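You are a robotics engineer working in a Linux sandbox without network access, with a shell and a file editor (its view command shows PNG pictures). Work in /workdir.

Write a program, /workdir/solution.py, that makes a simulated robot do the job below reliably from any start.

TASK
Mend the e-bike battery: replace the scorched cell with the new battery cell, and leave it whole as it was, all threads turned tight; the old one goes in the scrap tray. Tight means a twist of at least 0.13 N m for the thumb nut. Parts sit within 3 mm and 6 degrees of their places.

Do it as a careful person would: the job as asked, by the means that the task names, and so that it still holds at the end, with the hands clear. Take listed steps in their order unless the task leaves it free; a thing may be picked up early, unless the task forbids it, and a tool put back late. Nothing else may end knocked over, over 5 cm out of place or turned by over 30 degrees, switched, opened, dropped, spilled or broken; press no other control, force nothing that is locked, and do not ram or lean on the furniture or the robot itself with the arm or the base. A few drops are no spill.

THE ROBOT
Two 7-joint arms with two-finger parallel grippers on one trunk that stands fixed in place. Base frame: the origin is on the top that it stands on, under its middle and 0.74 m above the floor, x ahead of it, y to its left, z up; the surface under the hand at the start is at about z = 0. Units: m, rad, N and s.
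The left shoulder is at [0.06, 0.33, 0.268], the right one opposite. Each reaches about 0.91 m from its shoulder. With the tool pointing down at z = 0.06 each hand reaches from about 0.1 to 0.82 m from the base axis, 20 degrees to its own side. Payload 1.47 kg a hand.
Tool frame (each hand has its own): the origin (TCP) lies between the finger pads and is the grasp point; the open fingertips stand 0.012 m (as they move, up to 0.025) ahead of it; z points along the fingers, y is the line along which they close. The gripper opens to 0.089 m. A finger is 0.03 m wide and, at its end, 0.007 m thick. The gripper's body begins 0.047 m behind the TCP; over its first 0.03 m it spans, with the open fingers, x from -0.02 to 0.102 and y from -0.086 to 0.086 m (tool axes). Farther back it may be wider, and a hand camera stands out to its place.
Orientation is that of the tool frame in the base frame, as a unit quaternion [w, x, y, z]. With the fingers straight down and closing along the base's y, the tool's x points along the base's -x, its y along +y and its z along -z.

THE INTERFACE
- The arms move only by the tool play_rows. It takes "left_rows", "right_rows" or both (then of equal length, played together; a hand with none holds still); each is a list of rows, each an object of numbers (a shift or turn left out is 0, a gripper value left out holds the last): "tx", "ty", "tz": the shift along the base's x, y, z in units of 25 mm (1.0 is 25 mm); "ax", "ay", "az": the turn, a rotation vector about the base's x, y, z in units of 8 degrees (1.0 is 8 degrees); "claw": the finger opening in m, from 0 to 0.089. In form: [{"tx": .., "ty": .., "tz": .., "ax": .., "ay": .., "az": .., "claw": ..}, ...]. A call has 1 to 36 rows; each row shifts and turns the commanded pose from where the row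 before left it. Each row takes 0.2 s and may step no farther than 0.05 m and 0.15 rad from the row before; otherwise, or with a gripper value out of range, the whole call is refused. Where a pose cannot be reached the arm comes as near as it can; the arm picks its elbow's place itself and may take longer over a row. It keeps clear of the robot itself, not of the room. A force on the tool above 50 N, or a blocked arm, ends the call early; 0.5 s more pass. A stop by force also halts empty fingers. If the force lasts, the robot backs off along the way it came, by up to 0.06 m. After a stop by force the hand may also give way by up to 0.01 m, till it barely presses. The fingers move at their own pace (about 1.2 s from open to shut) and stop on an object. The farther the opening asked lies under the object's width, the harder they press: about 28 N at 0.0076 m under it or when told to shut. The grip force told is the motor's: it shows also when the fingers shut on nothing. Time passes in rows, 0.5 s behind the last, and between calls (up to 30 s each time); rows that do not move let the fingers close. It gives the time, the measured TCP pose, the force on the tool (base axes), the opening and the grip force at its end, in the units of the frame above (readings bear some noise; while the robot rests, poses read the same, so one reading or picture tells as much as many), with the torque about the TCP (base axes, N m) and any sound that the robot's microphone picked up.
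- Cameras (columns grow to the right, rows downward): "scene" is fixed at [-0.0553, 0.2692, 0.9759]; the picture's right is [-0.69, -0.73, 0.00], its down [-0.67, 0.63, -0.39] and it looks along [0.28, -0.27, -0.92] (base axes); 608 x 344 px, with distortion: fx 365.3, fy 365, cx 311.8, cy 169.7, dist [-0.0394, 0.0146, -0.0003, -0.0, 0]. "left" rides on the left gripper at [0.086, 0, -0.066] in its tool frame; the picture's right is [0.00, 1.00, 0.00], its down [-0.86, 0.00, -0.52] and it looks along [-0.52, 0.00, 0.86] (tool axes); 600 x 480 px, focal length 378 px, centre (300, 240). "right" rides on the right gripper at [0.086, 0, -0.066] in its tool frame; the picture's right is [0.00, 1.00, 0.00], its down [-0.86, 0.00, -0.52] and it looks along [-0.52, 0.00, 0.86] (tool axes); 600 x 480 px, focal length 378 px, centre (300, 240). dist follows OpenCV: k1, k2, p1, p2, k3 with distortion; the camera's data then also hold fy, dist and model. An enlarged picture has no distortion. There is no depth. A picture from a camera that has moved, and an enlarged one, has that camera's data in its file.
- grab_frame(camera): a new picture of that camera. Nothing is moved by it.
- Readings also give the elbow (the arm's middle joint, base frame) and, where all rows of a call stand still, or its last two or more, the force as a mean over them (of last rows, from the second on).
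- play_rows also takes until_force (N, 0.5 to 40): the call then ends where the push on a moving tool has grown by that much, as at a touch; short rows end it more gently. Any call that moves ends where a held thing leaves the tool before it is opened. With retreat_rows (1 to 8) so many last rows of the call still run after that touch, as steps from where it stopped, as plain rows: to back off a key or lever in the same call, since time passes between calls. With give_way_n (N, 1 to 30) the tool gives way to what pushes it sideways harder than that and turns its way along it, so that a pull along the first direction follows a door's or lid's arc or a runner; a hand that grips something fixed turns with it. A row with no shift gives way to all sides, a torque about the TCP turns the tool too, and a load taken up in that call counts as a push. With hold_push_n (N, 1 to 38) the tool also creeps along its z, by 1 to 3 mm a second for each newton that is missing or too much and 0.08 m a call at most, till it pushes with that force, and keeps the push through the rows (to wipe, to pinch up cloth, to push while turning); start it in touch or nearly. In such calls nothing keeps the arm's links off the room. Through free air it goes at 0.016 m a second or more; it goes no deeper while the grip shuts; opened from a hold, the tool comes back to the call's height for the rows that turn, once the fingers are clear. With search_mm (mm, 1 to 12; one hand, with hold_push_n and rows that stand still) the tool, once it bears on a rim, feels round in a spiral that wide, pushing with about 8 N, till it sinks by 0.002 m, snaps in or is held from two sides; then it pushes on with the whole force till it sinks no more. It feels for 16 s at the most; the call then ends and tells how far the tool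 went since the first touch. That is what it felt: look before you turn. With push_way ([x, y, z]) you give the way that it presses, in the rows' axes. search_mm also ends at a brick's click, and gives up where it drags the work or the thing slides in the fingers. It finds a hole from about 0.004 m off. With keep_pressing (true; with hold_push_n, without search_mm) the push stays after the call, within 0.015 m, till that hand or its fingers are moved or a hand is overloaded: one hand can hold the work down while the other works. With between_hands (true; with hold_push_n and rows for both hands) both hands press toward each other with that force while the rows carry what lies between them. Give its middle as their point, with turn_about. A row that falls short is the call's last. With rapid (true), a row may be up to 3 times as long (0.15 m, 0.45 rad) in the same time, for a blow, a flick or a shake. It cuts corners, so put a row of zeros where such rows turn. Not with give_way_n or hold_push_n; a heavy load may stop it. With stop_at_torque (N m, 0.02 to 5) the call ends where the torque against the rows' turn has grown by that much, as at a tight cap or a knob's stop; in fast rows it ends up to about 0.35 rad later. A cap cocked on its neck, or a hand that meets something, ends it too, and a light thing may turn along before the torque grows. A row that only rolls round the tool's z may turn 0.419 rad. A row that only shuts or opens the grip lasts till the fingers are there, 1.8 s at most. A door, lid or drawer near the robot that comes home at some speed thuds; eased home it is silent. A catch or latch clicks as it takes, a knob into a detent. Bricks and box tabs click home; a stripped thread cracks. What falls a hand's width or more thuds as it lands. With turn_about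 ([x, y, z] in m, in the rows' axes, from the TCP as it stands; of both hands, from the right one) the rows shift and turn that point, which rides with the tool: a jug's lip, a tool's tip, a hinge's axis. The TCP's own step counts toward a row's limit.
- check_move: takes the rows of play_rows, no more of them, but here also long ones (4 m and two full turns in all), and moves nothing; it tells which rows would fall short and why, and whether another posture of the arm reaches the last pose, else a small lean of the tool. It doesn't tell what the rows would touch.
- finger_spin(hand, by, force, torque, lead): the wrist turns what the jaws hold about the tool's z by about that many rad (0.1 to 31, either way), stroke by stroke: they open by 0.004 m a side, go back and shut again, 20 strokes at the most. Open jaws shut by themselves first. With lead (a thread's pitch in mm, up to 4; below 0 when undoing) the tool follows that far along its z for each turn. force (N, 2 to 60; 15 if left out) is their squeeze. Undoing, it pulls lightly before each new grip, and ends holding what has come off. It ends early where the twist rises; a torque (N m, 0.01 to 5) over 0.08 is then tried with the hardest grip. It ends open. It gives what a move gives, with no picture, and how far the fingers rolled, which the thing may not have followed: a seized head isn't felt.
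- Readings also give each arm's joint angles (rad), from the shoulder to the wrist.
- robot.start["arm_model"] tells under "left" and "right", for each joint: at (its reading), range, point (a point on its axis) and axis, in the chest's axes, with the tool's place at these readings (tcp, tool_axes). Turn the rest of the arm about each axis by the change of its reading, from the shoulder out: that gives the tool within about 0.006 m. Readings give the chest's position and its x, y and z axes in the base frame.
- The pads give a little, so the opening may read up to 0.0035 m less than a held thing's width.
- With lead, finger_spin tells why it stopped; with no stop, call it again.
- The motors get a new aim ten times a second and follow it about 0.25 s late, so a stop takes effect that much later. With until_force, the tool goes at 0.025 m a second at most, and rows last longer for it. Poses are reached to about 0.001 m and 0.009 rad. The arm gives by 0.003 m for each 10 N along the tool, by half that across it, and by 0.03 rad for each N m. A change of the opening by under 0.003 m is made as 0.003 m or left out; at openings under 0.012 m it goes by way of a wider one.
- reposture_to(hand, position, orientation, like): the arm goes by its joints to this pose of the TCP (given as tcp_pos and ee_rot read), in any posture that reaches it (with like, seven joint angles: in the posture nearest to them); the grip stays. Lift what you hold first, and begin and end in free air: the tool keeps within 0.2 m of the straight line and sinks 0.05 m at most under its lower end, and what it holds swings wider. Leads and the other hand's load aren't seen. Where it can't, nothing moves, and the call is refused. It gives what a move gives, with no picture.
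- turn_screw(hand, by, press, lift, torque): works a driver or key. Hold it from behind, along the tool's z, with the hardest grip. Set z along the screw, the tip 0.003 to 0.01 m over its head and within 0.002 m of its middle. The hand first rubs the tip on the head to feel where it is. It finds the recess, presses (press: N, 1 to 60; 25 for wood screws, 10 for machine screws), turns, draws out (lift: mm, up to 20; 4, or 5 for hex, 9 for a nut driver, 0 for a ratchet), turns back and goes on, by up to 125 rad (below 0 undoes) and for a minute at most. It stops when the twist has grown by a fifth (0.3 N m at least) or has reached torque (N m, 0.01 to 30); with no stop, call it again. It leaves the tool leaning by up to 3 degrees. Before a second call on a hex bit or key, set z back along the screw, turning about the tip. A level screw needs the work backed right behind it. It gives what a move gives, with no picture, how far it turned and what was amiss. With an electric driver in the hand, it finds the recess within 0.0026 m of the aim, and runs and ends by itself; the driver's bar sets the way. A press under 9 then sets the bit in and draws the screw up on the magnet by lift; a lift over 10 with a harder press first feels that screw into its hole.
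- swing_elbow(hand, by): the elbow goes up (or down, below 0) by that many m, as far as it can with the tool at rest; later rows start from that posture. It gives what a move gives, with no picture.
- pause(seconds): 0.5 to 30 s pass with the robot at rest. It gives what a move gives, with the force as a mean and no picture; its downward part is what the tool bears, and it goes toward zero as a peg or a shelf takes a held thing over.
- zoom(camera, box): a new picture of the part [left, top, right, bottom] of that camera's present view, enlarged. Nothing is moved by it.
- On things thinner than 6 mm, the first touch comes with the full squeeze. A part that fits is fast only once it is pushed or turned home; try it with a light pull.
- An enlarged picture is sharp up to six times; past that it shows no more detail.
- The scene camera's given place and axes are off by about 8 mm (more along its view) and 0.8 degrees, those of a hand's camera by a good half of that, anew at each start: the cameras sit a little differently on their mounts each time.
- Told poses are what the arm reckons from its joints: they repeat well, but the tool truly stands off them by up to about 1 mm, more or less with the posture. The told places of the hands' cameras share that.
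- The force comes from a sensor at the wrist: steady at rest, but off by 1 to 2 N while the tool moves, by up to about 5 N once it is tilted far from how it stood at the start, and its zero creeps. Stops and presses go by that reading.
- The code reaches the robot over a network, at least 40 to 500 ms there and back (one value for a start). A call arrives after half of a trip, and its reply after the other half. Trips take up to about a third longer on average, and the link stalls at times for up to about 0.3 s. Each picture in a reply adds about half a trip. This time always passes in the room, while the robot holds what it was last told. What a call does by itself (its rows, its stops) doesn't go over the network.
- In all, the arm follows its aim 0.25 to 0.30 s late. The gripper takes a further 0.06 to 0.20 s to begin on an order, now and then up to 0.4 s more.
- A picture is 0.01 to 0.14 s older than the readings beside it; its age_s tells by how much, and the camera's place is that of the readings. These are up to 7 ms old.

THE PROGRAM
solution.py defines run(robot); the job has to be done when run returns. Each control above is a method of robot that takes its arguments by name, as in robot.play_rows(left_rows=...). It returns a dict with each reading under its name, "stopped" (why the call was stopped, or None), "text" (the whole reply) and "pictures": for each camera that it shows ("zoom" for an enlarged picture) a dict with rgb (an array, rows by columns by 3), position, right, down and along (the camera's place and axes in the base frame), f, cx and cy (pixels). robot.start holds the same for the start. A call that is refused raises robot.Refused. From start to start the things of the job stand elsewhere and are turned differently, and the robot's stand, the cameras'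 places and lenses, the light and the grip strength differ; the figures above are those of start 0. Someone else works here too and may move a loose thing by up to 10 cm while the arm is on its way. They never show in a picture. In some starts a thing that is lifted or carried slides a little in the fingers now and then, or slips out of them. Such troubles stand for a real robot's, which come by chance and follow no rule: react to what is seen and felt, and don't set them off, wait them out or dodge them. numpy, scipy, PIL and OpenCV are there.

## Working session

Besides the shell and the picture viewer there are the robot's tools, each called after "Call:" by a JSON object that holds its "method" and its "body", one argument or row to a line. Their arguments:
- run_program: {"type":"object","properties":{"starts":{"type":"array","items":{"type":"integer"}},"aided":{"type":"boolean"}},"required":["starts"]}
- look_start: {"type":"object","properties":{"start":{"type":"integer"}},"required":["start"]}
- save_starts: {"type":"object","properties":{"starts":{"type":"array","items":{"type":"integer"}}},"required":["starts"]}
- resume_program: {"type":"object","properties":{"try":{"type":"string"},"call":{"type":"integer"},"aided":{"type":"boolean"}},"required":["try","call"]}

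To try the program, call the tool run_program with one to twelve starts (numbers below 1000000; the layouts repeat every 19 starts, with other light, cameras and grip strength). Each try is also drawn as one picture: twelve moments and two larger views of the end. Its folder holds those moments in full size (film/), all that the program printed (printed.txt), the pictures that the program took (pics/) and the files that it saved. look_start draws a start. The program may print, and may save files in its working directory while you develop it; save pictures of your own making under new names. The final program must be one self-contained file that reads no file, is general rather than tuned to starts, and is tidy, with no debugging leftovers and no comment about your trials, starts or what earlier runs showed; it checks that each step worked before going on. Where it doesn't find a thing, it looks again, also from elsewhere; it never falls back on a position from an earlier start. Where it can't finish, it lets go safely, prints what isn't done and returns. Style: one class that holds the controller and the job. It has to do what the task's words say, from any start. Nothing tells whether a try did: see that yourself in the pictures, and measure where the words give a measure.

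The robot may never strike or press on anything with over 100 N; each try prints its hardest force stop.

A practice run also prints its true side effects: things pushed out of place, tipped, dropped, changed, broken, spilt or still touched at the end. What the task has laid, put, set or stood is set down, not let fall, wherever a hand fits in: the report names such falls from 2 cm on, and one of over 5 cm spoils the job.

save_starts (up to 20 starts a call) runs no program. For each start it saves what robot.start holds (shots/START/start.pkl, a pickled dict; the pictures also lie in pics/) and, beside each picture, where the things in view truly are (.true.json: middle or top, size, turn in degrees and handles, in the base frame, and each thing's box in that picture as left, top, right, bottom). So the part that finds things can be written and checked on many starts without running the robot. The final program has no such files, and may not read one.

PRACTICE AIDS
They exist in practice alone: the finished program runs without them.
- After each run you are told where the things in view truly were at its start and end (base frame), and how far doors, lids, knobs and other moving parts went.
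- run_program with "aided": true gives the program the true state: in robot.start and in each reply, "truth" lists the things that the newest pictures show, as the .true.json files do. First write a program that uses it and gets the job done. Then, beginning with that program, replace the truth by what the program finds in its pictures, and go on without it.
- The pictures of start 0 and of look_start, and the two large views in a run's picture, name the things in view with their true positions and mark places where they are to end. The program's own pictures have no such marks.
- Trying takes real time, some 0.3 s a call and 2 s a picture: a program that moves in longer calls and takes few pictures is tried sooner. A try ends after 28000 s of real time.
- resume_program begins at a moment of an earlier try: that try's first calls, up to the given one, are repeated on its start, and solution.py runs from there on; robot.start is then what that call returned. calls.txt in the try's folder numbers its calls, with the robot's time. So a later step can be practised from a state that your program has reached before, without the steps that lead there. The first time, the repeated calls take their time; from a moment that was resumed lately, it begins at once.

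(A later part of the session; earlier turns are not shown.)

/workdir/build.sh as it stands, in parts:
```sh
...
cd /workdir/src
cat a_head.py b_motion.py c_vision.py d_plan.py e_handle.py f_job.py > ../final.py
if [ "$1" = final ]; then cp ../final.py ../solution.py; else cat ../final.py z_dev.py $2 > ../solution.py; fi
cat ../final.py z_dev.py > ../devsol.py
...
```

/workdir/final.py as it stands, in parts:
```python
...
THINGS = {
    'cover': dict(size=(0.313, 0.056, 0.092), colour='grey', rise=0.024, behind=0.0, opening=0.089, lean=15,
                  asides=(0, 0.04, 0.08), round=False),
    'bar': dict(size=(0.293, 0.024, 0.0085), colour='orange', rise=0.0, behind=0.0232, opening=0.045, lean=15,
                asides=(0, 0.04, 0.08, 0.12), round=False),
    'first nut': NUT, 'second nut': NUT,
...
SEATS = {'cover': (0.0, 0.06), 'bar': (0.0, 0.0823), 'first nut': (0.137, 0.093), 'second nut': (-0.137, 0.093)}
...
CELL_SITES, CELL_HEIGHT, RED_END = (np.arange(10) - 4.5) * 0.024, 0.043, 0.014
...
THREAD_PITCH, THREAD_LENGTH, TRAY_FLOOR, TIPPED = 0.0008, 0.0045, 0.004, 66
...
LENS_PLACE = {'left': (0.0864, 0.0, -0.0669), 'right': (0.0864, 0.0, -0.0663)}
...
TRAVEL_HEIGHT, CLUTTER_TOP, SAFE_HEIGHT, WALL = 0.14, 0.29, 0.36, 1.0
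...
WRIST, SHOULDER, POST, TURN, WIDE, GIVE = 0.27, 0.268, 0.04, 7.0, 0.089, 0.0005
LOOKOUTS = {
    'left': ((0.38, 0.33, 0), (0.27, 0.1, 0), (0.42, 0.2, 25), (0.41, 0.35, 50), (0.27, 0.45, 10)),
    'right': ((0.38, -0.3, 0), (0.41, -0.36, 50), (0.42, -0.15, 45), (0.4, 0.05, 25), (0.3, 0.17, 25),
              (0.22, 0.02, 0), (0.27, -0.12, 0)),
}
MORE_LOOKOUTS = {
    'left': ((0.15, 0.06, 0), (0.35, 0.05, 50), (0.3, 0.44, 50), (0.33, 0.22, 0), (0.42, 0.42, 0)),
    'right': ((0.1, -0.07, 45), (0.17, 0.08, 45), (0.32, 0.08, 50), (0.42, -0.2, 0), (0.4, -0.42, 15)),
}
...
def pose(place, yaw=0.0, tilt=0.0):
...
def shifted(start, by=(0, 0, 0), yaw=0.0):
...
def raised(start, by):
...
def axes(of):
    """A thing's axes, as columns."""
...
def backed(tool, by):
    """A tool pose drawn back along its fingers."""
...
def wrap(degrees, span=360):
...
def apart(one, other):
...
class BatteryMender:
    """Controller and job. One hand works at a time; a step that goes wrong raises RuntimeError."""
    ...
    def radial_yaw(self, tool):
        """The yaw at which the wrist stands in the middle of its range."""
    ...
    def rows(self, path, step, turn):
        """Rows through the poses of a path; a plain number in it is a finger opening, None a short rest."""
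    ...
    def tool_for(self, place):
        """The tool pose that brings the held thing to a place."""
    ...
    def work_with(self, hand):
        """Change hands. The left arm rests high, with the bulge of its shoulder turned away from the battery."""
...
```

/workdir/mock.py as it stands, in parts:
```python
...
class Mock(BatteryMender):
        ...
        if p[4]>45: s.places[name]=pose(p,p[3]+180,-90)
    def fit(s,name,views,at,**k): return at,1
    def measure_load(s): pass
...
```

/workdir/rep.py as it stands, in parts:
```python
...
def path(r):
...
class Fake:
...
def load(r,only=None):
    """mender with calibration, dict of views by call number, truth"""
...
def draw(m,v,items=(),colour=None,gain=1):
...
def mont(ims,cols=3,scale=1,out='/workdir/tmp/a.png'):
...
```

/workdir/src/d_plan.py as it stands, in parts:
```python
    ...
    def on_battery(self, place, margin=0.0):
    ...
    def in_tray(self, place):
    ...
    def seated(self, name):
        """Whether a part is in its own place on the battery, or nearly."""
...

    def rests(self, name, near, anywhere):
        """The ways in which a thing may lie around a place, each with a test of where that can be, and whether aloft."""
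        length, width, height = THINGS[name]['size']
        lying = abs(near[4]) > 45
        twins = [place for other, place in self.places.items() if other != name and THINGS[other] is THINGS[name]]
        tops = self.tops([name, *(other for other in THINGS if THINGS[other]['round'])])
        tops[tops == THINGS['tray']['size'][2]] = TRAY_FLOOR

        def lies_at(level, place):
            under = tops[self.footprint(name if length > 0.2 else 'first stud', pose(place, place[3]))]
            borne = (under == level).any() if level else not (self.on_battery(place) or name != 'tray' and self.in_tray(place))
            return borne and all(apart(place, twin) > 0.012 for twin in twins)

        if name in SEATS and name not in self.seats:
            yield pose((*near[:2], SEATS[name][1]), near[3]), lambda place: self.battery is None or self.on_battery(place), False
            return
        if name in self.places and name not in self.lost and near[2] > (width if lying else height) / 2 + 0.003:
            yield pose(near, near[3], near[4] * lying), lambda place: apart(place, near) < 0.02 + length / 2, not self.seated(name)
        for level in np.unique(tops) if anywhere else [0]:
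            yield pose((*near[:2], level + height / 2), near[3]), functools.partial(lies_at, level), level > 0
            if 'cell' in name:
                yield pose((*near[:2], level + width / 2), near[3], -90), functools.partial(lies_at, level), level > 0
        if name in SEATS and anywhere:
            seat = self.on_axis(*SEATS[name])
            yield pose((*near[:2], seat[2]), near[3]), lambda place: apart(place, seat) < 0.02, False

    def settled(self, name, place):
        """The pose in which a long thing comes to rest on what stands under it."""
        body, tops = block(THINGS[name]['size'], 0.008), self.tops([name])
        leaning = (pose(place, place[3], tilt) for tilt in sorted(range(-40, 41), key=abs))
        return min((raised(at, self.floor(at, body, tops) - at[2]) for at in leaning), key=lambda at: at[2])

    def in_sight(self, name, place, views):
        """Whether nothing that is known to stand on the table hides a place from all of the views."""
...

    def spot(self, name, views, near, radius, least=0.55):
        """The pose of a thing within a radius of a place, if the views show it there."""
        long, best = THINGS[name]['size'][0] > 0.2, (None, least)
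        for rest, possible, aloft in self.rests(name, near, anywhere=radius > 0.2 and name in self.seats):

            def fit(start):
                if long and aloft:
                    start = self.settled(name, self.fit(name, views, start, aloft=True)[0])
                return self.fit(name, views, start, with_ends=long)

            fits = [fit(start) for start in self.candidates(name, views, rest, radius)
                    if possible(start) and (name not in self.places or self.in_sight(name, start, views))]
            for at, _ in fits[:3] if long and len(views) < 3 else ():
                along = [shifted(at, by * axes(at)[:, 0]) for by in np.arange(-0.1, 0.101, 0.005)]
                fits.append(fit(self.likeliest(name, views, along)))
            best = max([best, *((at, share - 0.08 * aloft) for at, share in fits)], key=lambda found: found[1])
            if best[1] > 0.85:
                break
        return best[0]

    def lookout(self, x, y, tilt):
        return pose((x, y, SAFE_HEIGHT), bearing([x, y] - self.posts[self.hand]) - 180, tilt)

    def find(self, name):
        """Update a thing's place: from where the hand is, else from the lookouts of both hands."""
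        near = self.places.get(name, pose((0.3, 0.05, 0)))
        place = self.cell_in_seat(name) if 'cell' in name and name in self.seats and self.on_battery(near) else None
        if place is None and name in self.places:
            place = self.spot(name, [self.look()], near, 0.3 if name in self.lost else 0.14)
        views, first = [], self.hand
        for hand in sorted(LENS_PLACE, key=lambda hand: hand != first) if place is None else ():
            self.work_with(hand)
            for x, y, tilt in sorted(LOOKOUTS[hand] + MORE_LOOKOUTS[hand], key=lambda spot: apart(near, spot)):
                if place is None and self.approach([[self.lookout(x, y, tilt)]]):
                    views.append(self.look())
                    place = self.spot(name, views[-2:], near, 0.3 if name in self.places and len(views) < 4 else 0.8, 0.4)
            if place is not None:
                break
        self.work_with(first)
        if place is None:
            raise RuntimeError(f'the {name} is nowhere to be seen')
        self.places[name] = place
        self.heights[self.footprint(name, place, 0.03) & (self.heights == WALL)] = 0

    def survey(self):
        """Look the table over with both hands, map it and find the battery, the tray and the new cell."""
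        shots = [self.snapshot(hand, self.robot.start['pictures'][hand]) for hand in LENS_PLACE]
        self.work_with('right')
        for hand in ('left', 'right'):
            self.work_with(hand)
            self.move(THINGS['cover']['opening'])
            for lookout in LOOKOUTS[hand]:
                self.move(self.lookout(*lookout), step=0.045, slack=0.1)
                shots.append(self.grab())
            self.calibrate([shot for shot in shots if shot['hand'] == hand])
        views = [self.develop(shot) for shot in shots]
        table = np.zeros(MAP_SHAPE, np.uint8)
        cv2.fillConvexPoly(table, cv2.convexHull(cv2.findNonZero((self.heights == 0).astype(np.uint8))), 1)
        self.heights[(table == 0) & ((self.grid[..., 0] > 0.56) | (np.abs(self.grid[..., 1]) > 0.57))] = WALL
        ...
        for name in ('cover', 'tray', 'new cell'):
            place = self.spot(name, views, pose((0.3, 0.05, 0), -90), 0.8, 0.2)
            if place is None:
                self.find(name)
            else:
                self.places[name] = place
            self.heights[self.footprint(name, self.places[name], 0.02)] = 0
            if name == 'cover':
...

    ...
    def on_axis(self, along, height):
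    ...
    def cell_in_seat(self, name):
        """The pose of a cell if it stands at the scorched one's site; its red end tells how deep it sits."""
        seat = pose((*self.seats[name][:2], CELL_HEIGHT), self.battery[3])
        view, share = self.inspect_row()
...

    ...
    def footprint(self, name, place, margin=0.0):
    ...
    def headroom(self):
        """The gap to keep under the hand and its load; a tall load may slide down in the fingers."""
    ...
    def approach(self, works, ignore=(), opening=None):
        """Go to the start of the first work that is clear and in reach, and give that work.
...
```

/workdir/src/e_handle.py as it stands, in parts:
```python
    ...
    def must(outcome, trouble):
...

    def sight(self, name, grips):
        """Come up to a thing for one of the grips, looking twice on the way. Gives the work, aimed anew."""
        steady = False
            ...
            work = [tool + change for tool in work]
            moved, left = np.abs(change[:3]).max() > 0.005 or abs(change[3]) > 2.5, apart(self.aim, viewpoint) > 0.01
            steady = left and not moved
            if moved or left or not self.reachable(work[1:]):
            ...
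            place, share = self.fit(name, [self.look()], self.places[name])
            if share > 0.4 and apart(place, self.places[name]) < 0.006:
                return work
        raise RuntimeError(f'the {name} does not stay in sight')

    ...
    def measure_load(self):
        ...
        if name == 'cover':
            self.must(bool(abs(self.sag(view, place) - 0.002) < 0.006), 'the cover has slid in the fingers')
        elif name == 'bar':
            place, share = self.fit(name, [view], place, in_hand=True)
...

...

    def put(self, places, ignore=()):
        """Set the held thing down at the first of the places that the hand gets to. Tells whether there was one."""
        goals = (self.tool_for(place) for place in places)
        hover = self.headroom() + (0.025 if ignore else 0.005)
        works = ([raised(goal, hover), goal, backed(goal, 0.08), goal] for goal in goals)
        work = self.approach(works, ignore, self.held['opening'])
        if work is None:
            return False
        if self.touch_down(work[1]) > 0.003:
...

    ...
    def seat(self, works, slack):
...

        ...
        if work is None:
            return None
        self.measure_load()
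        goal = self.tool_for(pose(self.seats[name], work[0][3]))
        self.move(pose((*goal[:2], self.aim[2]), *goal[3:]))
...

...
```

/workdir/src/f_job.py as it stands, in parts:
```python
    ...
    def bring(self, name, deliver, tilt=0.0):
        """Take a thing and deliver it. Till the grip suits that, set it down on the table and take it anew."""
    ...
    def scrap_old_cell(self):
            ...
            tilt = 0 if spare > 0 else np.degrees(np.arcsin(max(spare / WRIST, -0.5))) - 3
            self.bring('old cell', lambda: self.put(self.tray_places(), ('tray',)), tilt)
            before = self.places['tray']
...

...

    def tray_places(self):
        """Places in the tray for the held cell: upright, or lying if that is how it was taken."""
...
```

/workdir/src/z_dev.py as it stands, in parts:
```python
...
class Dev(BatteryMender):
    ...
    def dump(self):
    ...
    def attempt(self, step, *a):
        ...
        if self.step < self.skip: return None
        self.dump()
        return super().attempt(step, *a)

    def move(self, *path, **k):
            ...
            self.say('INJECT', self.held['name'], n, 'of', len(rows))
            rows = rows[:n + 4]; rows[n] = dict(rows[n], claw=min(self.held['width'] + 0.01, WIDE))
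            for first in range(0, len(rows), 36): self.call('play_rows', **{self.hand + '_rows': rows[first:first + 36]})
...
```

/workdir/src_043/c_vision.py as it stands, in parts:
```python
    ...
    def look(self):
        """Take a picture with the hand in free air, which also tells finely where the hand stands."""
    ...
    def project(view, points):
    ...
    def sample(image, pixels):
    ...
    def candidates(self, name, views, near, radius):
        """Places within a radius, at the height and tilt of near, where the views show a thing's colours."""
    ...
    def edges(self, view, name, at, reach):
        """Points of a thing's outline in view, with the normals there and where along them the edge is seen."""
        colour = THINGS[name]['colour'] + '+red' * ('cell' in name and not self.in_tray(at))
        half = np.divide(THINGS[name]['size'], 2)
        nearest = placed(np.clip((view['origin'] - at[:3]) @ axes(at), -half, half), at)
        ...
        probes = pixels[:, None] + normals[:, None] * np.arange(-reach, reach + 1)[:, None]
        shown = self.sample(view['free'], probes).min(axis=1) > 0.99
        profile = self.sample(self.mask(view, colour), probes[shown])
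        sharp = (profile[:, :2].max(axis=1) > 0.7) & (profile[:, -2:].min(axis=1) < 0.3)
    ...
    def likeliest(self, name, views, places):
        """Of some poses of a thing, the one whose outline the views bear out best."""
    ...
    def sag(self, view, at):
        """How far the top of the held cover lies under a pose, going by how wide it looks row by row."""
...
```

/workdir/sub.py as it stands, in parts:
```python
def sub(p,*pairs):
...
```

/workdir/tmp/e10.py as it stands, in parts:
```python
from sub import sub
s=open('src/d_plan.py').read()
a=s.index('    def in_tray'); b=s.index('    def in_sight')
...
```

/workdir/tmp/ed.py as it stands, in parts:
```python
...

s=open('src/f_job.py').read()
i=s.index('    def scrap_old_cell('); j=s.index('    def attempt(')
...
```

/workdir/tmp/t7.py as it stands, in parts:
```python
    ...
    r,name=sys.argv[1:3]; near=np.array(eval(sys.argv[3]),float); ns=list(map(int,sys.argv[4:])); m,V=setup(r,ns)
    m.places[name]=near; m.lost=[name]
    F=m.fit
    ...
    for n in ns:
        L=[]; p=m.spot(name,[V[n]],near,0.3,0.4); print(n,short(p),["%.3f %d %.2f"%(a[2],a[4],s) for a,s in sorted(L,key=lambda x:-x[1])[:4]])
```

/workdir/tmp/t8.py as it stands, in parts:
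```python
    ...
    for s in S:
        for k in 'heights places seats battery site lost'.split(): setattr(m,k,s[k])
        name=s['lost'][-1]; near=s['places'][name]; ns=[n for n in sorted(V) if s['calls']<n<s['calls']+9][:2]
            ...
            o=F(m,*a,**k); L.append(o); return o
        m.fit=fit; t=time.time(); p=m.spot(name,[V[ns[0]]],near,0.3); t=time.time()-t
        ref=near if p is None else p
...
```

```bash
cd /workdir; cat > tmp/e20.py <<'E'
from sub import sub
import re
s=open('src/d_plan.py').read()
a=s.index("    def rests(self"); b=s.index("    def settled(self")
s=s[:a]+'''    def rests(self, name, near, anywhere):
        """The ways in which a thing may lie around a place, each with a test of where that can be, and whether aloft."""
        (length, width, height), lying = THINGS[name]['size'], abs(near[4]) > 45
        twins = [place for other, place in self.places.items() if other != name and THINGS[other] is THINGS[name]]
        tops = self.tops([name, *(other for other in THINGS if THINGS[other]['round'])])
        tops[tops == THINGS['tray']['size'][2]] = TRAY_FLOOR

        def lies_at(level, place):
            under = tops[self.footprint(name, place, -0.003)]
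            borne = (under == level).any() and (length > 0.2 or (under <= level).mean() > 0.8)
            return borne and (level or not self.on_battery(place)) and all(apart(place, twin) > 0.012 for twin in twins)

        if name in SEATS and name not in self.seats:
            yield pose((*near[:2], SEATS[name][1]), near[3]), lambda place: self.battery is None or self.on_battery(place), False
            return
        if name in SEATS and (anywhere or self.seated(name)):
            yield pose((*near[:2], SEATS[name][1]), near[3]), lambda place: apart(place, self.seats[name]) < 0.02 + length / 2, False
        if name in self.places and name not in self.lost and near[2] > (width if lying else height) / 2 + 0.003:
            yield pose(near, near[3], near[4] * lying), lambda place: apart(place, near) < 0.02 + length / 2, True
        for level in np.unique(tops) if anywhere else [0]:
            yield pose((*near[:2], level + height / 2), near[3]), functools.partial(lies_at, level), level > 0
            if 'cell' in name:
                yield pose((*near[:2], level + width / 2), near[3], -90), functools.partial(lies_at, level), level > 0

'''+s[b:]
a=s.index("    def spot(self"); b=s.index("    def lookout(self")
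s=s[:a]+'''    def spot(self, name, views, near, radius):
        """The likeliest pose of a thing within a radius of a place, and how well the views bear it out."""
        boxy, best = not THINGS[name]['round'], (None, 0)

        def fit(start, aloft):
            if not (boxy and aloft):
                at, share = self.fit(name, views, start, with_ends=boxy)
                return at, share - 0.08 * aloft
            free, share = self.fit(name, views, start, aloft=True, with_ends=True)
            at, borne = self.fit(name, views, self.settled(name, free), with_ends=True)
            return (at, borne - 0.08) if borne > share - 0.1 else (free, share - 0.18)

        for rest, possible, aloft in self.rests(name, near, anywhere=radius > 0.2 and name in self.seats):
            fits = [fit(start, aloft) for start in self.candidates(name, views, rest, radius)
                    if possible(start) and (name not in self.places or self.in_sight(name, start, views))]
            for at, _ in fits[:3] if boxy and len(views) < 3 else ():
                along = [shifted(at, by * THINGS[name]['size'][0] * axes(at)[:, 0]) for by in np.arange(-20, 21) / 60]
                fits.append(fit(self.likeliest(name, views, along), aloft))
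            best = max([best, *fits], key=lambda found: found[1])
            if best[1] > 0.85:
                break
        return best

'''+s[b:]
a=s.index("    def find(self"); b=s.index("    def survey(self")
s=s[:a]+'''    def sightings(self, name):
        """Search for a thing: from where the hand is, then from the lookouts of both hands."""
        near, views, first = self.places.get(name, pose((0.3, 0.05, 0))), [], self.hand
        if 'cell' in name and name in self.seats and self.on_battery(near):
            yield self.cell_in_seat(name)
        if name in self.places:
            yield self.spot(name, [self.look()], near, 0.3 if name in self.lost else 0.14)
        for hand in sorted(LENS_PLACE, key=lambda hand: hand != first):
            self.work_with(hand)
            for lookout in sorted(LOOKOUTS[hand] + MORE_LOOKOUTS[hand], key=lambda spot: apart(near, spot)):
                if self.approach([[self.lookout(*lookout)]]):
                    views.append(self.look())
                    yield self.spot(name, views[-2:], near, 0.3 if name in self.places and len(views) < 4 else 0.8)

    def find(self, name):
        """Update a thing's place from the first sure sighting, or else from the best one."""
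        hand, place, best = self.hand, None, 0.4
        for at, share in self.sightings(name):
            if share > best:
                place, best = at, share
            if best > 0.58:
                break
        self.work_with(hand)
        self.places[name] = self.must(place, f'the {name} is nowhere to be seen')
        self.heights[self.footprint(name, place, 0.03) & (self.heights == WALL)] = 0

'''+s[b:]
open('src/d_plan.py','w').write(s)
sub('d_plan.py',
"""            place = self.spot(name, views, pose((0.3, 0.05, 0), -90), 0.8, 0.2)
            if place is None:
                self.find(name)
            else:
                self.places[name] = place
""","""            place, share = self.spot(name, views, pose((0.3, 0.05, 0), -90), 0.8)
            if share > 0.3:
                self.places[name] = place
            else:
                self.find(name)
""",
'''        """The pose of a cell if it stands at the scorched one's site; its red end tells how deep it sits."""''',
'''        """A sighting of a cell at the scorched one's site; its red end tells how deep it sits."""''',
"""            return None
        return raised(seat, -sunk)
""","""            return None, 0
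        return raised(seat, -sunk), 1
""")
sub('c_vision.py',
"""        colour = THINGS[name]['colour'] + '+red' * ('cell' in name and not self.in_tray(at))
""","""        on_red = 'cell' in name and self.in_tray(at)
        colour = THINGS[name]['colour'] + '+red' * ('cell' in name and not on_red)
""",
"""        shown = self.sample(view['free'], probes).min(axis=1) > 0.99
""","""        shown = (self.sample(view['free'], probes).min(axis=1) > 0.99) & (points[:, 2] < (half[2] - RED_END if on_red else 1))
""")
sub('e_handle.py',
"""            moved, left = np.abs(change[:3]).max() > 0.005 or abs(change[3]) > 2.5, apart(self.aim, viewpoint) > 0.01
""","""            moved, left = not self.same_place(name, before), apart(self.aim, viewpoint) > 0.01
""",
"""            if share > 0.4 and apart(place, self.places[name]) < 0.006:
""","""            if share > 0.4 and self.same_place(name, place):
""",
"""    def sight(self, name, grips):
""","""    def same_place(self, name, place):
        known, thing = self.places[name], THINGS[name]
        turned = abs(wrap(place[3] - known[3])) > 2.5 and (not thing['round'] or abs(known[4]) > 45)
        return not turned and (np.abs((place - known)[:3] @ axes(known)) < np.multiply(thing['size'], 0.04) + 0.005).all()

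    def sight(self, name, grips):
""",
"""            self.must(bool(abs(self.sag(view, place) - 0.002) < 0.006), 'the cover has slid in the fingers')
""","""            sag = self.sag(view, place) - 0.002
            self.must(bool(abs(sag) < 0.006), 'the cover has slid in the fingers')
            place = raised(place, -max(sag - 0.0015, 0))
""",
"""        goals = (self.tool_for(place) for place in places)
        hover = self.headroom() + (0.025 if ignore else 0.005)
        works = ([raised(goal, hover), goal, backed(goal, 0.08), goal] for goal in goals)
        work = self.approach(works, ignore, self.held['opening'])
        if work is None:
""","""        work = self.hover(places, ignore)
        if work is None:
""",
"""    def put(self, places, ignore=()):
""","""    def hover(self, places, ignore=()):
        \"\"\"Carry the held thing over the first of the places that the hand gets to. Gives the work, if there is one.\"\"\"
        goals = (self.tool_for(place) for place in places)
        height = self.headroom() + (0.025 if ignore else 0.005)
        return self.approach(([raised(goal, height), goal, backed(goal, 0.08), goal] for goal in goals),
                             ignore, self.held['opening'])

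    def put(self, places, ignore=()):
""")
s=open('src/f_job.py').read()
a=s.index("            self.bring('old cell', lambda"); b=s.index("    def tray_places(self")
s=s[:a]+'''            self.bring('old cell', self.set_in_tray, tilt)
            self.find_tray()
            self.find('old cell')
            self.must(bool(self.in_tray(self.places['old cell'])), 'the old cell is not in the tray')

    def find_tray(self):
        self.work_with('right')
        self.move(WIDE)
        tray = self.places['tray']
        away = (tray[:2] - self.posts['right']) / apart(tray, self.posts['right'])
        self.approach([pose((*(tray[:2] + out * away), up), self.radial_yaw(tray) + off)]
                      for up, out, off in itertools.product((0.2, 0.3), (0, 0.04, 0.08, 0.12), (0, 45, -45)))
        self.find('tray')

    def set_in_tray(self):
        """Carry the held cell over the tray, see that the tray is still there, and set the cell down in it."""
        if self.hover(self.tray_places(), ('tray',)) is None:
            return False
        place, share = self.spot('tray', [self.look()], self.places['tray'], 0.14)
        if share > 0.58 and apart(place, self.places['tray']) > 0.012:
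            self.places['tray'] = place
        return self.put(self.tray_places(), ('tray',))

'''+s[b:]
open('src/f_job.py','w').write(s)
sub('z_dev.py',"rows = rows[:n + 4]","rows = rows[:n + 2]",
"""        self.dump()
        return super().attempt(step, *a)
""","""        self.dump(); past = []

        def once():
            try: step()
            except RuntimeError as e:
                past.append(str(e))
                if len(past) > 2 and len(set(past[-3:])) == 1 and 'slipped' not in past[-1]: raise TimeoutError(past[-1])
                raise
        try: return super().attempt(once)
        except TimeoutError as e: return e
""")
E
PYTHONPATH=. python tmp/e20.py; ./build.sh; cat > tmp/b2.py <<'E'
"""bench: old cell and tray in recorded views"""
import sys; sys.path.insert(0,'/workdir')
from rep import *
B=pickle.load(open('/workdir/tmp/bench_old.pkl','rb'))
m=BatteryMender(Fake({'arm_model':{h:{'point':[B[0][5][h]]} for h in LENS_PLACE}}))
for i,(r,n,v,t,s,posts) in enumerate(B):
    P=np.array(t['centre']); u=m.project(v,P)
    if not (40<u[0]<560 and 40<u[1]<440) or m.sample(v['free'],u[None])[0]<.5: continue
    for k in s: setattr(m,k,s[k])
    m.places=dict(m.places); m.seats=dict(m.seats); m.seats.setdefault('old cell',m.on_axis(-.012,.043)); T=v['truth'].get('scrap tray'); txt=''
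    if T and 'centre' in T:
        tp,ts=m.spot('tray',[v],m.places['tray'],.14); txt='tray %.2f %.0fmm'%(ts,1e3*apart(tp,np.array(T['centre']))) if tp is not None else 'tray None'
        m.places['tray']=pose(T['centre'],T['yaw'])
    lying=t['tilt']>45; m.lost=['old cell']*lying; m.places['old cell']=pose(P+[.004,.003,0])
    p,sh=m.spot('old cell',[v],m.places['old cell'],.3 if lying else .14)
    print(i,r[:3],r[-3:],n,'L' if lying else 'U','T' if m.in_tray(pose(P)) else '-','%.2f'%sh,'None' if p is None else '%.0fmm'%(1e3*np.linalg.norm(p[:3]-P)),txt)
E
python tmp/b2.py | paste - - - | column -t -s$'\t'
```

```text
1471 final.pybash: column: command not found
```

```bash
cd /workdir; python tmp/b2.py > tmp/o.txt; paste - - - < tmp/o.txt
```

```text
0 039 197 195 U T 0.64 2mm tray 0.95 2mm	1 039 197 196 U T 0.72 2mm tray 0.95 2mm	2 039 198 212 U T 0.79 1mm tray 0.78 1mm
3 039 198 215 U T 0.82 1mm tray 0.85 2mm	4 039 199 178 U T 0.84 1mm tray 0.81 1mm	5 039 199 181 U T 0.73 6mm tray 0.83 2mm
6 039 200 189 U T 0.75 1mm tray 0.78 1mm	7 039 200 192 U T 0.64 5mm tray 0.81 2mm	8 039 201 224 U T 0.76 2mm tray 0.81 1mm
9 039 201 225 U T 0.76 2mm tray 0.81 1mm	10 039 202 295 L - 0.62 9mm tray 0.72 3mm	11 039 202 315 L - 0.83 2mm tray 0.83 1mm
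12 039 202 335 L - 0.65 2mm tray 1.00 3mm	13 039 202 338 L - 0.73 2mm tray 0.83 2mm	14 039 202 423 U T 0.61 4mm tray 0.76 1mm
15 039 202 424 U T 0.61 3mm tray 0.75 1mm	16 042 209 203 U T 0.58 0mm tray 0.80 1mm	17 042 210 210 L - 0.29 4mm tray None
18 042 210 218 L - 0.38 12mm tray None	19 042 210 230 L - 0.62 2mm 	20 042 210 235 L - 0.59 2mm 
21 042 210 249 L - 0.69 2mm 	22 042 210 308 L - 0.69 2mm 	23 042 211 184 U T 0.80 1mm tray 0.77 1mm
24 042 211 190 U T 0.64 2mm tray 0.68 3mm	26 042 213 180 U T 0.75 2mm tray 0.75 1mm	27 042 214 196 U T 0.73 1mm tray 0.82 1mm
29 042 215 182 U T 0.71 1mm tray 0.78 2mm	31 042 217 180 U - 0.72 6mm tray 0.77 1mm	32 042 217 184 U - 0.79 3mm tray 0.77 0mm
33 042 217 208 U T 0.83 2mm tray 0.78 0mm	35 042 218 182 U T 0.68 3mm tray 0.82 1mm	37 042 219 196 L - 0.75 4mm tray 0.81 21mm
39 042 219 213 L T 0.89 3mm tray 0.81 4mm	40 042 220 206 U T 0.68 4mm tray 0.77 1mm	41 042 220 279 U T 0.48 13mm 
42 044 228 184 U T 0.83 2mm tray 0.73 1mm	43 044 228 219 U T 0.69 3mm tray 0.63 1mm	44 044 237 190 U T 0.75 5mm tray 0.87 3mm
45 044 237 274 U T 0.69 5mm tray 0.59 4mm	46 045 229 210 U T 0.76 3mm tray 0.79 1mm	47 045 229 394 U T 0.43 21mm tray 0.91 21mm
48 045 230 184 U T 0.74 1mm tray 0.84 0mm	50 045 231 181 U T 0.70 3mm tray 0.74 3mm	52 045 233 182 U T 0.74 1mm tray 0.85 1mm
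54 045 234 187 U T 0.78 2mm tray 0.78 1mm	56 045 235 208 U T 0.66 4mm tray 0.78 2mm	57 045 235 209 U T 0.58 4mm tray 0.78 2mm
58 045 236 192 U T 0.75 1mm tray 0.79 1mm	59 045 236 248 U T 0.74 0mm tray 0.67 16mm	60 045 238 188 U T 0.80 2mm tray 0.81 1mm
61 045 238 232 U T 0.71 6mm tray 0.71 19mm	62 045 239 202 L - 0.79 2mm tray 0.60 3mm	63 045 239 219 L - 0.64 7mm tray 0.69 16mm
64 045 239 239 L T 0.87 11mm tray 0.80 1mm	66 045 240 192 U T 0.72 3mm tray 0.78 1mm	68 045 241 188 U T 0.68 1mm tray 0.77 1mm
```

```bash
cd /workdir; cat > tmp/b3.py <<'E'
import sys; sys.path.insert(0,'/workdir')
from rep import *
B=pickle.load(open('/workdir/tmp/bench_old.pkl','rb')); ims=[]
m=BatteryMender(Fake({'arm_model':{h:{'point':[B[0][5][h]]} for h in LENS_PLACE}}))
for i in map(int,sys.argv[1:]):
    r,n,v,t,s,posts=B[i]
    for k in s: setattr(m,k,s[k])
    tp,ts=m.spot('tray',[v],m.places['tray'],.14); ims.append(draw(m,v,[('tray',tp)]))
mont(ims,3,.75)
E
python tmp/b3.py 37 47 59 61 63 45
```

```text
(no output)
```

View /workdir/tmp/a.png

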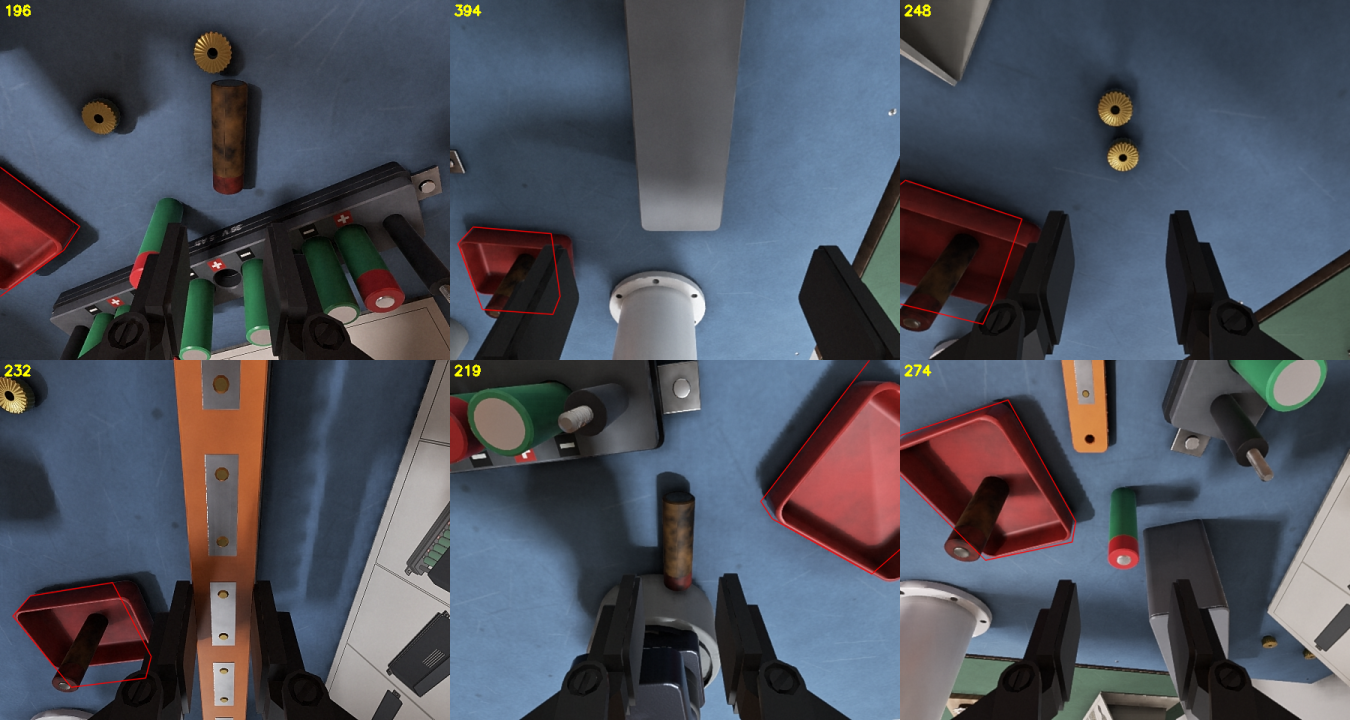

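```bash
cd /workdir; cat > tmp/e21.py <<'E'
from sub import sub
sub('d_plan.py', '''        """Update a thing's place from the first sure sighting, or else from the best one."""
        hand, place, best = self.hand, None, 0.4
        for at, share in self.sightings(name):
            if share > best:
                place, best = at, share
            if best > 0.58:
                break
''', '''        """Update a thing's place from the first sighting that is sure or as expected, or else from the best one."""
        hand, place, best = self.hand, None, 0.4
        expected = None if name in self.lost else self.places.get(name)
        for at, share in self.sightings(name):
            if share > best:
                place, best = at, share
                if best > 0.58 or expected is not None and apart(at, expected) < 0.008:
                    break
''')
E
PYTHONPATH=. python tmp/e21.py; ./build.sh; sed -i 's/^    def fit(s,name,views,at,\*\*k): return at,1/&\n    def spot(s,name,views,near,radius): return near,1/' mock.py; sed -i 's/p=m.spot(name,\[V\[ns\[0\]\]\],near,0.3); /p,sh=m.spot(name,[V[ns[0]]],near,0.3); /; s/.%.2f.%max(\[x for a,x in L if a is p\] or \[0\])/"%.2f"%sh/' tmp/t8.py; sed -i 's/p=m.spot(name,\[V\[n\]\],near,0.3,0.4); print(n,short(p),/p,sh=m.spot(name,[V[n]],near,0.3); print(n,short(p),"%.2f"%sh,/' tmp/t7.py; python mock.py q 3 | cut -c1-100; python tmp/t7.py 045_start232 cover '[0.2446,0.1655,0.1763,-90,0]' 54 58 61 64 70 73 81; python tmp/t8.py '045*' '042_start21[0129]' | cut -c1-150
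```

```text
1472 final.py
layout 3 The battery is mended.
    [('r', [0.137, 0.145, 0.07, -54.182, 0.0])] 3s
54 [ 0.225  0.1709  0.06  -89.9572  0.  ] 0.82 ['0.060 0 0.82', '0.060 0 0.82', '0.046 0 0.69', '0.140 6 0.63']
58 [ 0.2265  0.1789  0.06  -89.9965  0.  ] 0.60 ['0.060 0 0.60', '0.144 0 0.02', '0.060 0 0.00', '0.067 0 0.00']
61 [ 0.2237  0.1818  0.06  -91.2033  0.  ] 0.57 ['0.076 6 0.65', '0.067 8 0.65', '0.060 0 0.57', '0.060 0 0.57']
64 [ 0.2237  0.1772  0.06  -90.1143  0.  ] 0.59 ['0.060 0 0.59', '0.060 0 0.59', '0.127 -4 0.14', '0.138 5 0.07']
70 [ 0.2236  0.1775  0.06  -89.563  0.  ] 0.38 ['0.060 0 0.38', '0.128 -4 0.14', '0.046 0 0.08', '0.046 0 0.05']
73 [ 0.224  0.1817  0.06  -91.1947  0.  ] 0.58 ['0.067 9 0.66', '0.076 6 0.60', '0.060 0 0.58', '0.060 0 0.58']
81 [ 0.2237  0.1772  0.06  -90.0938  0.  ] 0.59 ['0.060 0 0.59', '0.127 -4 0.13', '0.060 0 0.05', '0.144 0 0.03']
042:210 129 second n [0.221, 0.151, 0.006, 0.0, 0.0] 1.00 0s | T ([0.221, 0.15, 0.007], 92.0, 180)
042:210 147 second n [0.189, 0.056, 0.006, -0.0, 0.0] 0.98 0s | T ([0.189, 0.055, 0.007], 45.0, 180)
042:210 196 old cell [0.416, 0.022, 0.019, -10.463, -90.0] 0.70 4s | T None
042:210 249 old cell [0.519, -0.458, 0.01, -182.119, -90.0] 0.69 4s | T ([0.521, -0.457, 0.011], -93.0, 90)
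042:211 55 cover [0.35, -0.099, 0.046, -93.557, 0.0] 0.98 3s | T ([0.35, -0.101, 0.046], -94.0, 0)
042:211 131 second n [0.171, 0.046, 0.006, -180.0, 0.0] 1.00 0s | T ([0.171, 0.045, 0.007], -5.0, 0)
042:211 201 new cell [0.097, -0.063, 0.01, 53.035, -90.0] 0.85 4s | T ([0.096, -0.065, 0.011], -37.0, 90)
042:211 260 new cell [0.396, -0.335, 0.01, -177.361, -90.0] 0.98 1s | T ([0.396, -0.335, 0.011], -87.0, 90)
042:211 347 second n [0.264, 0.155, 0.093, 0.0, 0.0] 0.82 0s | T None
042:212 133 second n [0.347, -0.179, 0.01, -180.0, 0.0] 0.92 0s | T ([0.347, -0.179, 0.011], -41.0, 0)
042:212 178 old cell [0.368, 0.039, 0.035, -180.0, 0.0] 0.83 5s | T ([0.392, 0.033, 0.011], -90.0, 90)
042:219 187 old cell [0.178, 0.093, 0.01, -207.688, -90.0] 1.00 1s | T ([0.178, 0.093, 0.011], -118.0, 90)
042:219 210 old cell [0.145, -0.113, 0.014, -207.434, -90.0] 0.62 4s | T ([0.132, -0.107, 0.015], 63.0, 90)
042:219 261 bar [0.346, -0.177, 0.052, -106.632, -19.0] 0.32 3s | T ([0.302, -0.327, 0.097], -104.0, 0)
045:229 153 bar [0.276, 0.146, 0.082, -89.919, 0.0] 0.62 4s | T ([0.275, 0.03, 0.083], -90.0, 0)
045:229 249 bar [0.391, 0.011, 0.004, -90.486, 0.0] 0.99 1s | T None
045:229 338 first nu [0.167, 0.068, 0.006, 0.0, 0.0] 1.00 0s | T ([0.166, 0.069, 0.007], 24.0, 0)
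045:230 210 new cell [0.26, -0.012, 0.088, -259.196, -90.0] 0.28 4s | T ([0.122, -0.058, 0.011], -43.0, 90)
045:232 54 cover [0.225, 0.171, 0.06, -89.957, 0.0] 0.82 8s | T ([0.225, 0.186, 0.066], -90.0, 2)
045:233 96 first nu [0.557, -0.072, 0.006, -180.0, 0.0] 1.00 0s | T ([0.555, -0.072, 0.007], 161.0, 0)
045:233 201 new cell [0.369, 0.175, 0.01, -63.375, -90.0] 0.94 1s | T None
045:233 279 new cell [0.34, 0.214, 0.01, 42.577, -90.0] 0.97 1s | T ([0.338, 0.214, 0.011], -47.0, 90)
045:236 53 cover [0.195, 0.078, 0.046, -88.295, 0.0] 0.96 3s | T ([0.194, 0.077, 0.046], -89.0, 0)
045:236 131 second n [0.397, -0.31, 0.006, 0.0, 0.0] 1.00 0s | T ([0.397, -0.31, 0.007], 83.0, 0)
045:238 96 first nu [0.142, 0.104, 0.006, -180.0, 0.0] 1.00 0s | T None
045:238 353 cover [0.202, 0.044, 0.06, -81.859, 0.0] 0.25 9s | T ([0.205, -0.034, 0.053], -82.0, 43)
045:239 202 old cell [0.079, -0.027, 0.01, -6.396, -90.0] 0.79 4s | T ([0.081, -0.028, 0.011], 83.0, 90)
045:239 530 cover [0.4, -0.282, 0.046, -155.128, 0.0] 0.68 6s | T ([0.367, -0.318, 0.028], -155.0, 90)
045:240 337 second n [0.171, 0.189, 0.006, 0.0, 0.0] 1.00 0s | T ([0.171, 0.188, 0.007], 46.0, 0)
045:240 380 second n [0.277, 0.019, 0.006, 0.0, 0.0] 1.00 0s | T ([0.277, 0.018, 0.007], -74.0, 0)
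045:240 474 first nu [0.268, -0.075, 0.006, 0.0, 0.0] 1.00 0s | T ([0.27, -0.078, 0.007], 54.0, 180)
045:240 492 first nu [0.277, -0.087, 0.006, -180.0, 0.0] 1.00 0s | T ([0.274, -0.087, 0.007], 74.0, 180)
045:241 140 second n [0.155, 0.12, 0.006, -180.0, 0.0] 1.00 0s | T ([0.155, 0.119, 0.007], 45.0, 0)
045:241 220 new cell [0.208, 0.257, 0.034, -95.162, -90.0] 0.21 4s | T ([-0.158, 0.582, -0.729], 73.0, 90)
```

```bash
cd /workdir; cat > tmp/e22.py <<'E'
from sub import sub
sub('d_plan.py', '''            if not (boxy and aloft):
                at, share = self.fit(name, views, start, with_ends=boxy)
                return at, share - 0.08 * aloft
            free, share = self.fit(name, views, start, aloft=True, with_ends=True)
            at, borne = self.fit(name, views, self.settled(name, free), with_ends=True)
            return (at, borne - 0.08) if borne > share - 0.1 else (free, share - 0.18)
''', '''            if boxy and aloft:
                start = self.settled(name, self.fit(name, views, start, aloft=True)[0])
            at, share = self.fit(name, views, start, with_ends=boxy)
            return at, share - 0.08 * aloft
''',
"for start in self.candidates(name, views, rest, radius)\n", "for start in (*self.candidates(name, views, rest, radius), rest)\n",
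"""            if best[1] > 0.85:
                break
        return best
""", """            if best[1] > 0.85:
                return best
        if boxy and name in self.fallen and best[1]:
            at, share = self.fit(name, views, best[0], aloft=True, with_ends=True)
            if share > best[1] + 0.15:
                return at, share - 0.15
        return best
""",
"""        if name in SEATS and (anywhere or self.seated(name)):
            yield pose((*near[:2], SEATS[name][1]), near[3]), lambda place: apart(place, self.seats[name]) < 0.02 + length / 2, False
""", """        if name in SEATS and (anywhere or self.on_battery(near)):
            seat = self.on_axis(*SEATS[name])
            yield shifted(seat, yaw=180 * round((near[3] - seat[3]) / 180)), lambda place: apart(place, seat) < 0.02 + length / 4, False
""")
E
PYTHONPATH=. python tmp/e22.py; ./build.sh; sed -i 's/m.lost=\[name\]/m.lost=[name]; m.fallen={name}/' tmp/t7.py; sed -i "s/battery site lost'/battery site lost fallen'/" tmp/t8.py;  python tmp/t7.py 045_start232 cover '[0.2446,0.1655,0.1763,-90,0]' 54 58 61 64 70 73 81; python tmp/t8.py '045_start229' '045_start236'| cut -c1-150; python tmp/v1.py 045_start232:54,58,61
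```

```text
1475 final.py
54 [ 0.2253  0.1839  0.0654 -90.2527 -1.512 ] 0.84 ['0.065 -1 0.99', '0.064 -1 0.88', '0.060 0 0.82', '0.060 0 0.82']
58 [ 0.2251  0.185  0.0671 -90.0701 -0.5398] 0.82 ['0.067 0 0.97', '0.067 0 0.62', '0.060 0 0.60', '0.060 0 0.60']
61 [ 0.2237  0.1818  0.06  -91.2044  0.  ] 0.57 ['0.076 6 0.65', '0.076 6 0.65', '0.082 0 0.63', '0.083 -3 0.63']
64 [ 0.225  0.1845  0.0669 -90.0504 -0.5868] 0.83 ['0.067 0 0.98', '0.067 0 0.64', '0.060 0 0.59', '0.060 0 0.59']
70 [ 0.2249  0.1846  0.067 -90.025  -0.5642] 0.82 ['0.067 0 0.97', '0.067 0 0.63', '0.143 0 0.48', '0.060 0 0.38']
73 [ 0.224  0.1817  0.06  -91.195  0.  ] 0.58 ['0.076 6 0.64', '0.082 0 0.63', '0.082 -3 0.62', '0.076 6 0.60']
81 [ 0.2251  0.1844  0.0668 -90.0412 -0.591 ] 0.83 ['0.067 0 0.98', '0.067 0 0.64', '0.060 0 0.59', '0.060 0 0.59']
045:229 153 bar [0.275, 0.143, 0.08, -90.046, 0.184] 0.52 4s | T ([0.275, 0.03, 0.083], -90.0, 0)
045:229 249 bar [0.391, 0.011, 0.004, -90.486, 0.0] 0.99 2s | T None
045:229 338 first nu [0.167, 0.068, 0.006, 0.0, 0.0] 1.00 0s | T ([0.166, 0.069, 0.007], 24.0, 0)
045:236 53 cover [0.195, 0.078, 0.046, -88.295, 0.0] 0.96 3s | T ([0.194, 0.077, 0.046], -89.0, 0)
045:236 131 second n [0.397, -0.31, 0.006, 0.0, 0.0] 1.00 0s | T ([0.397, -0.31, 0.007], 83.0, 0)
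```

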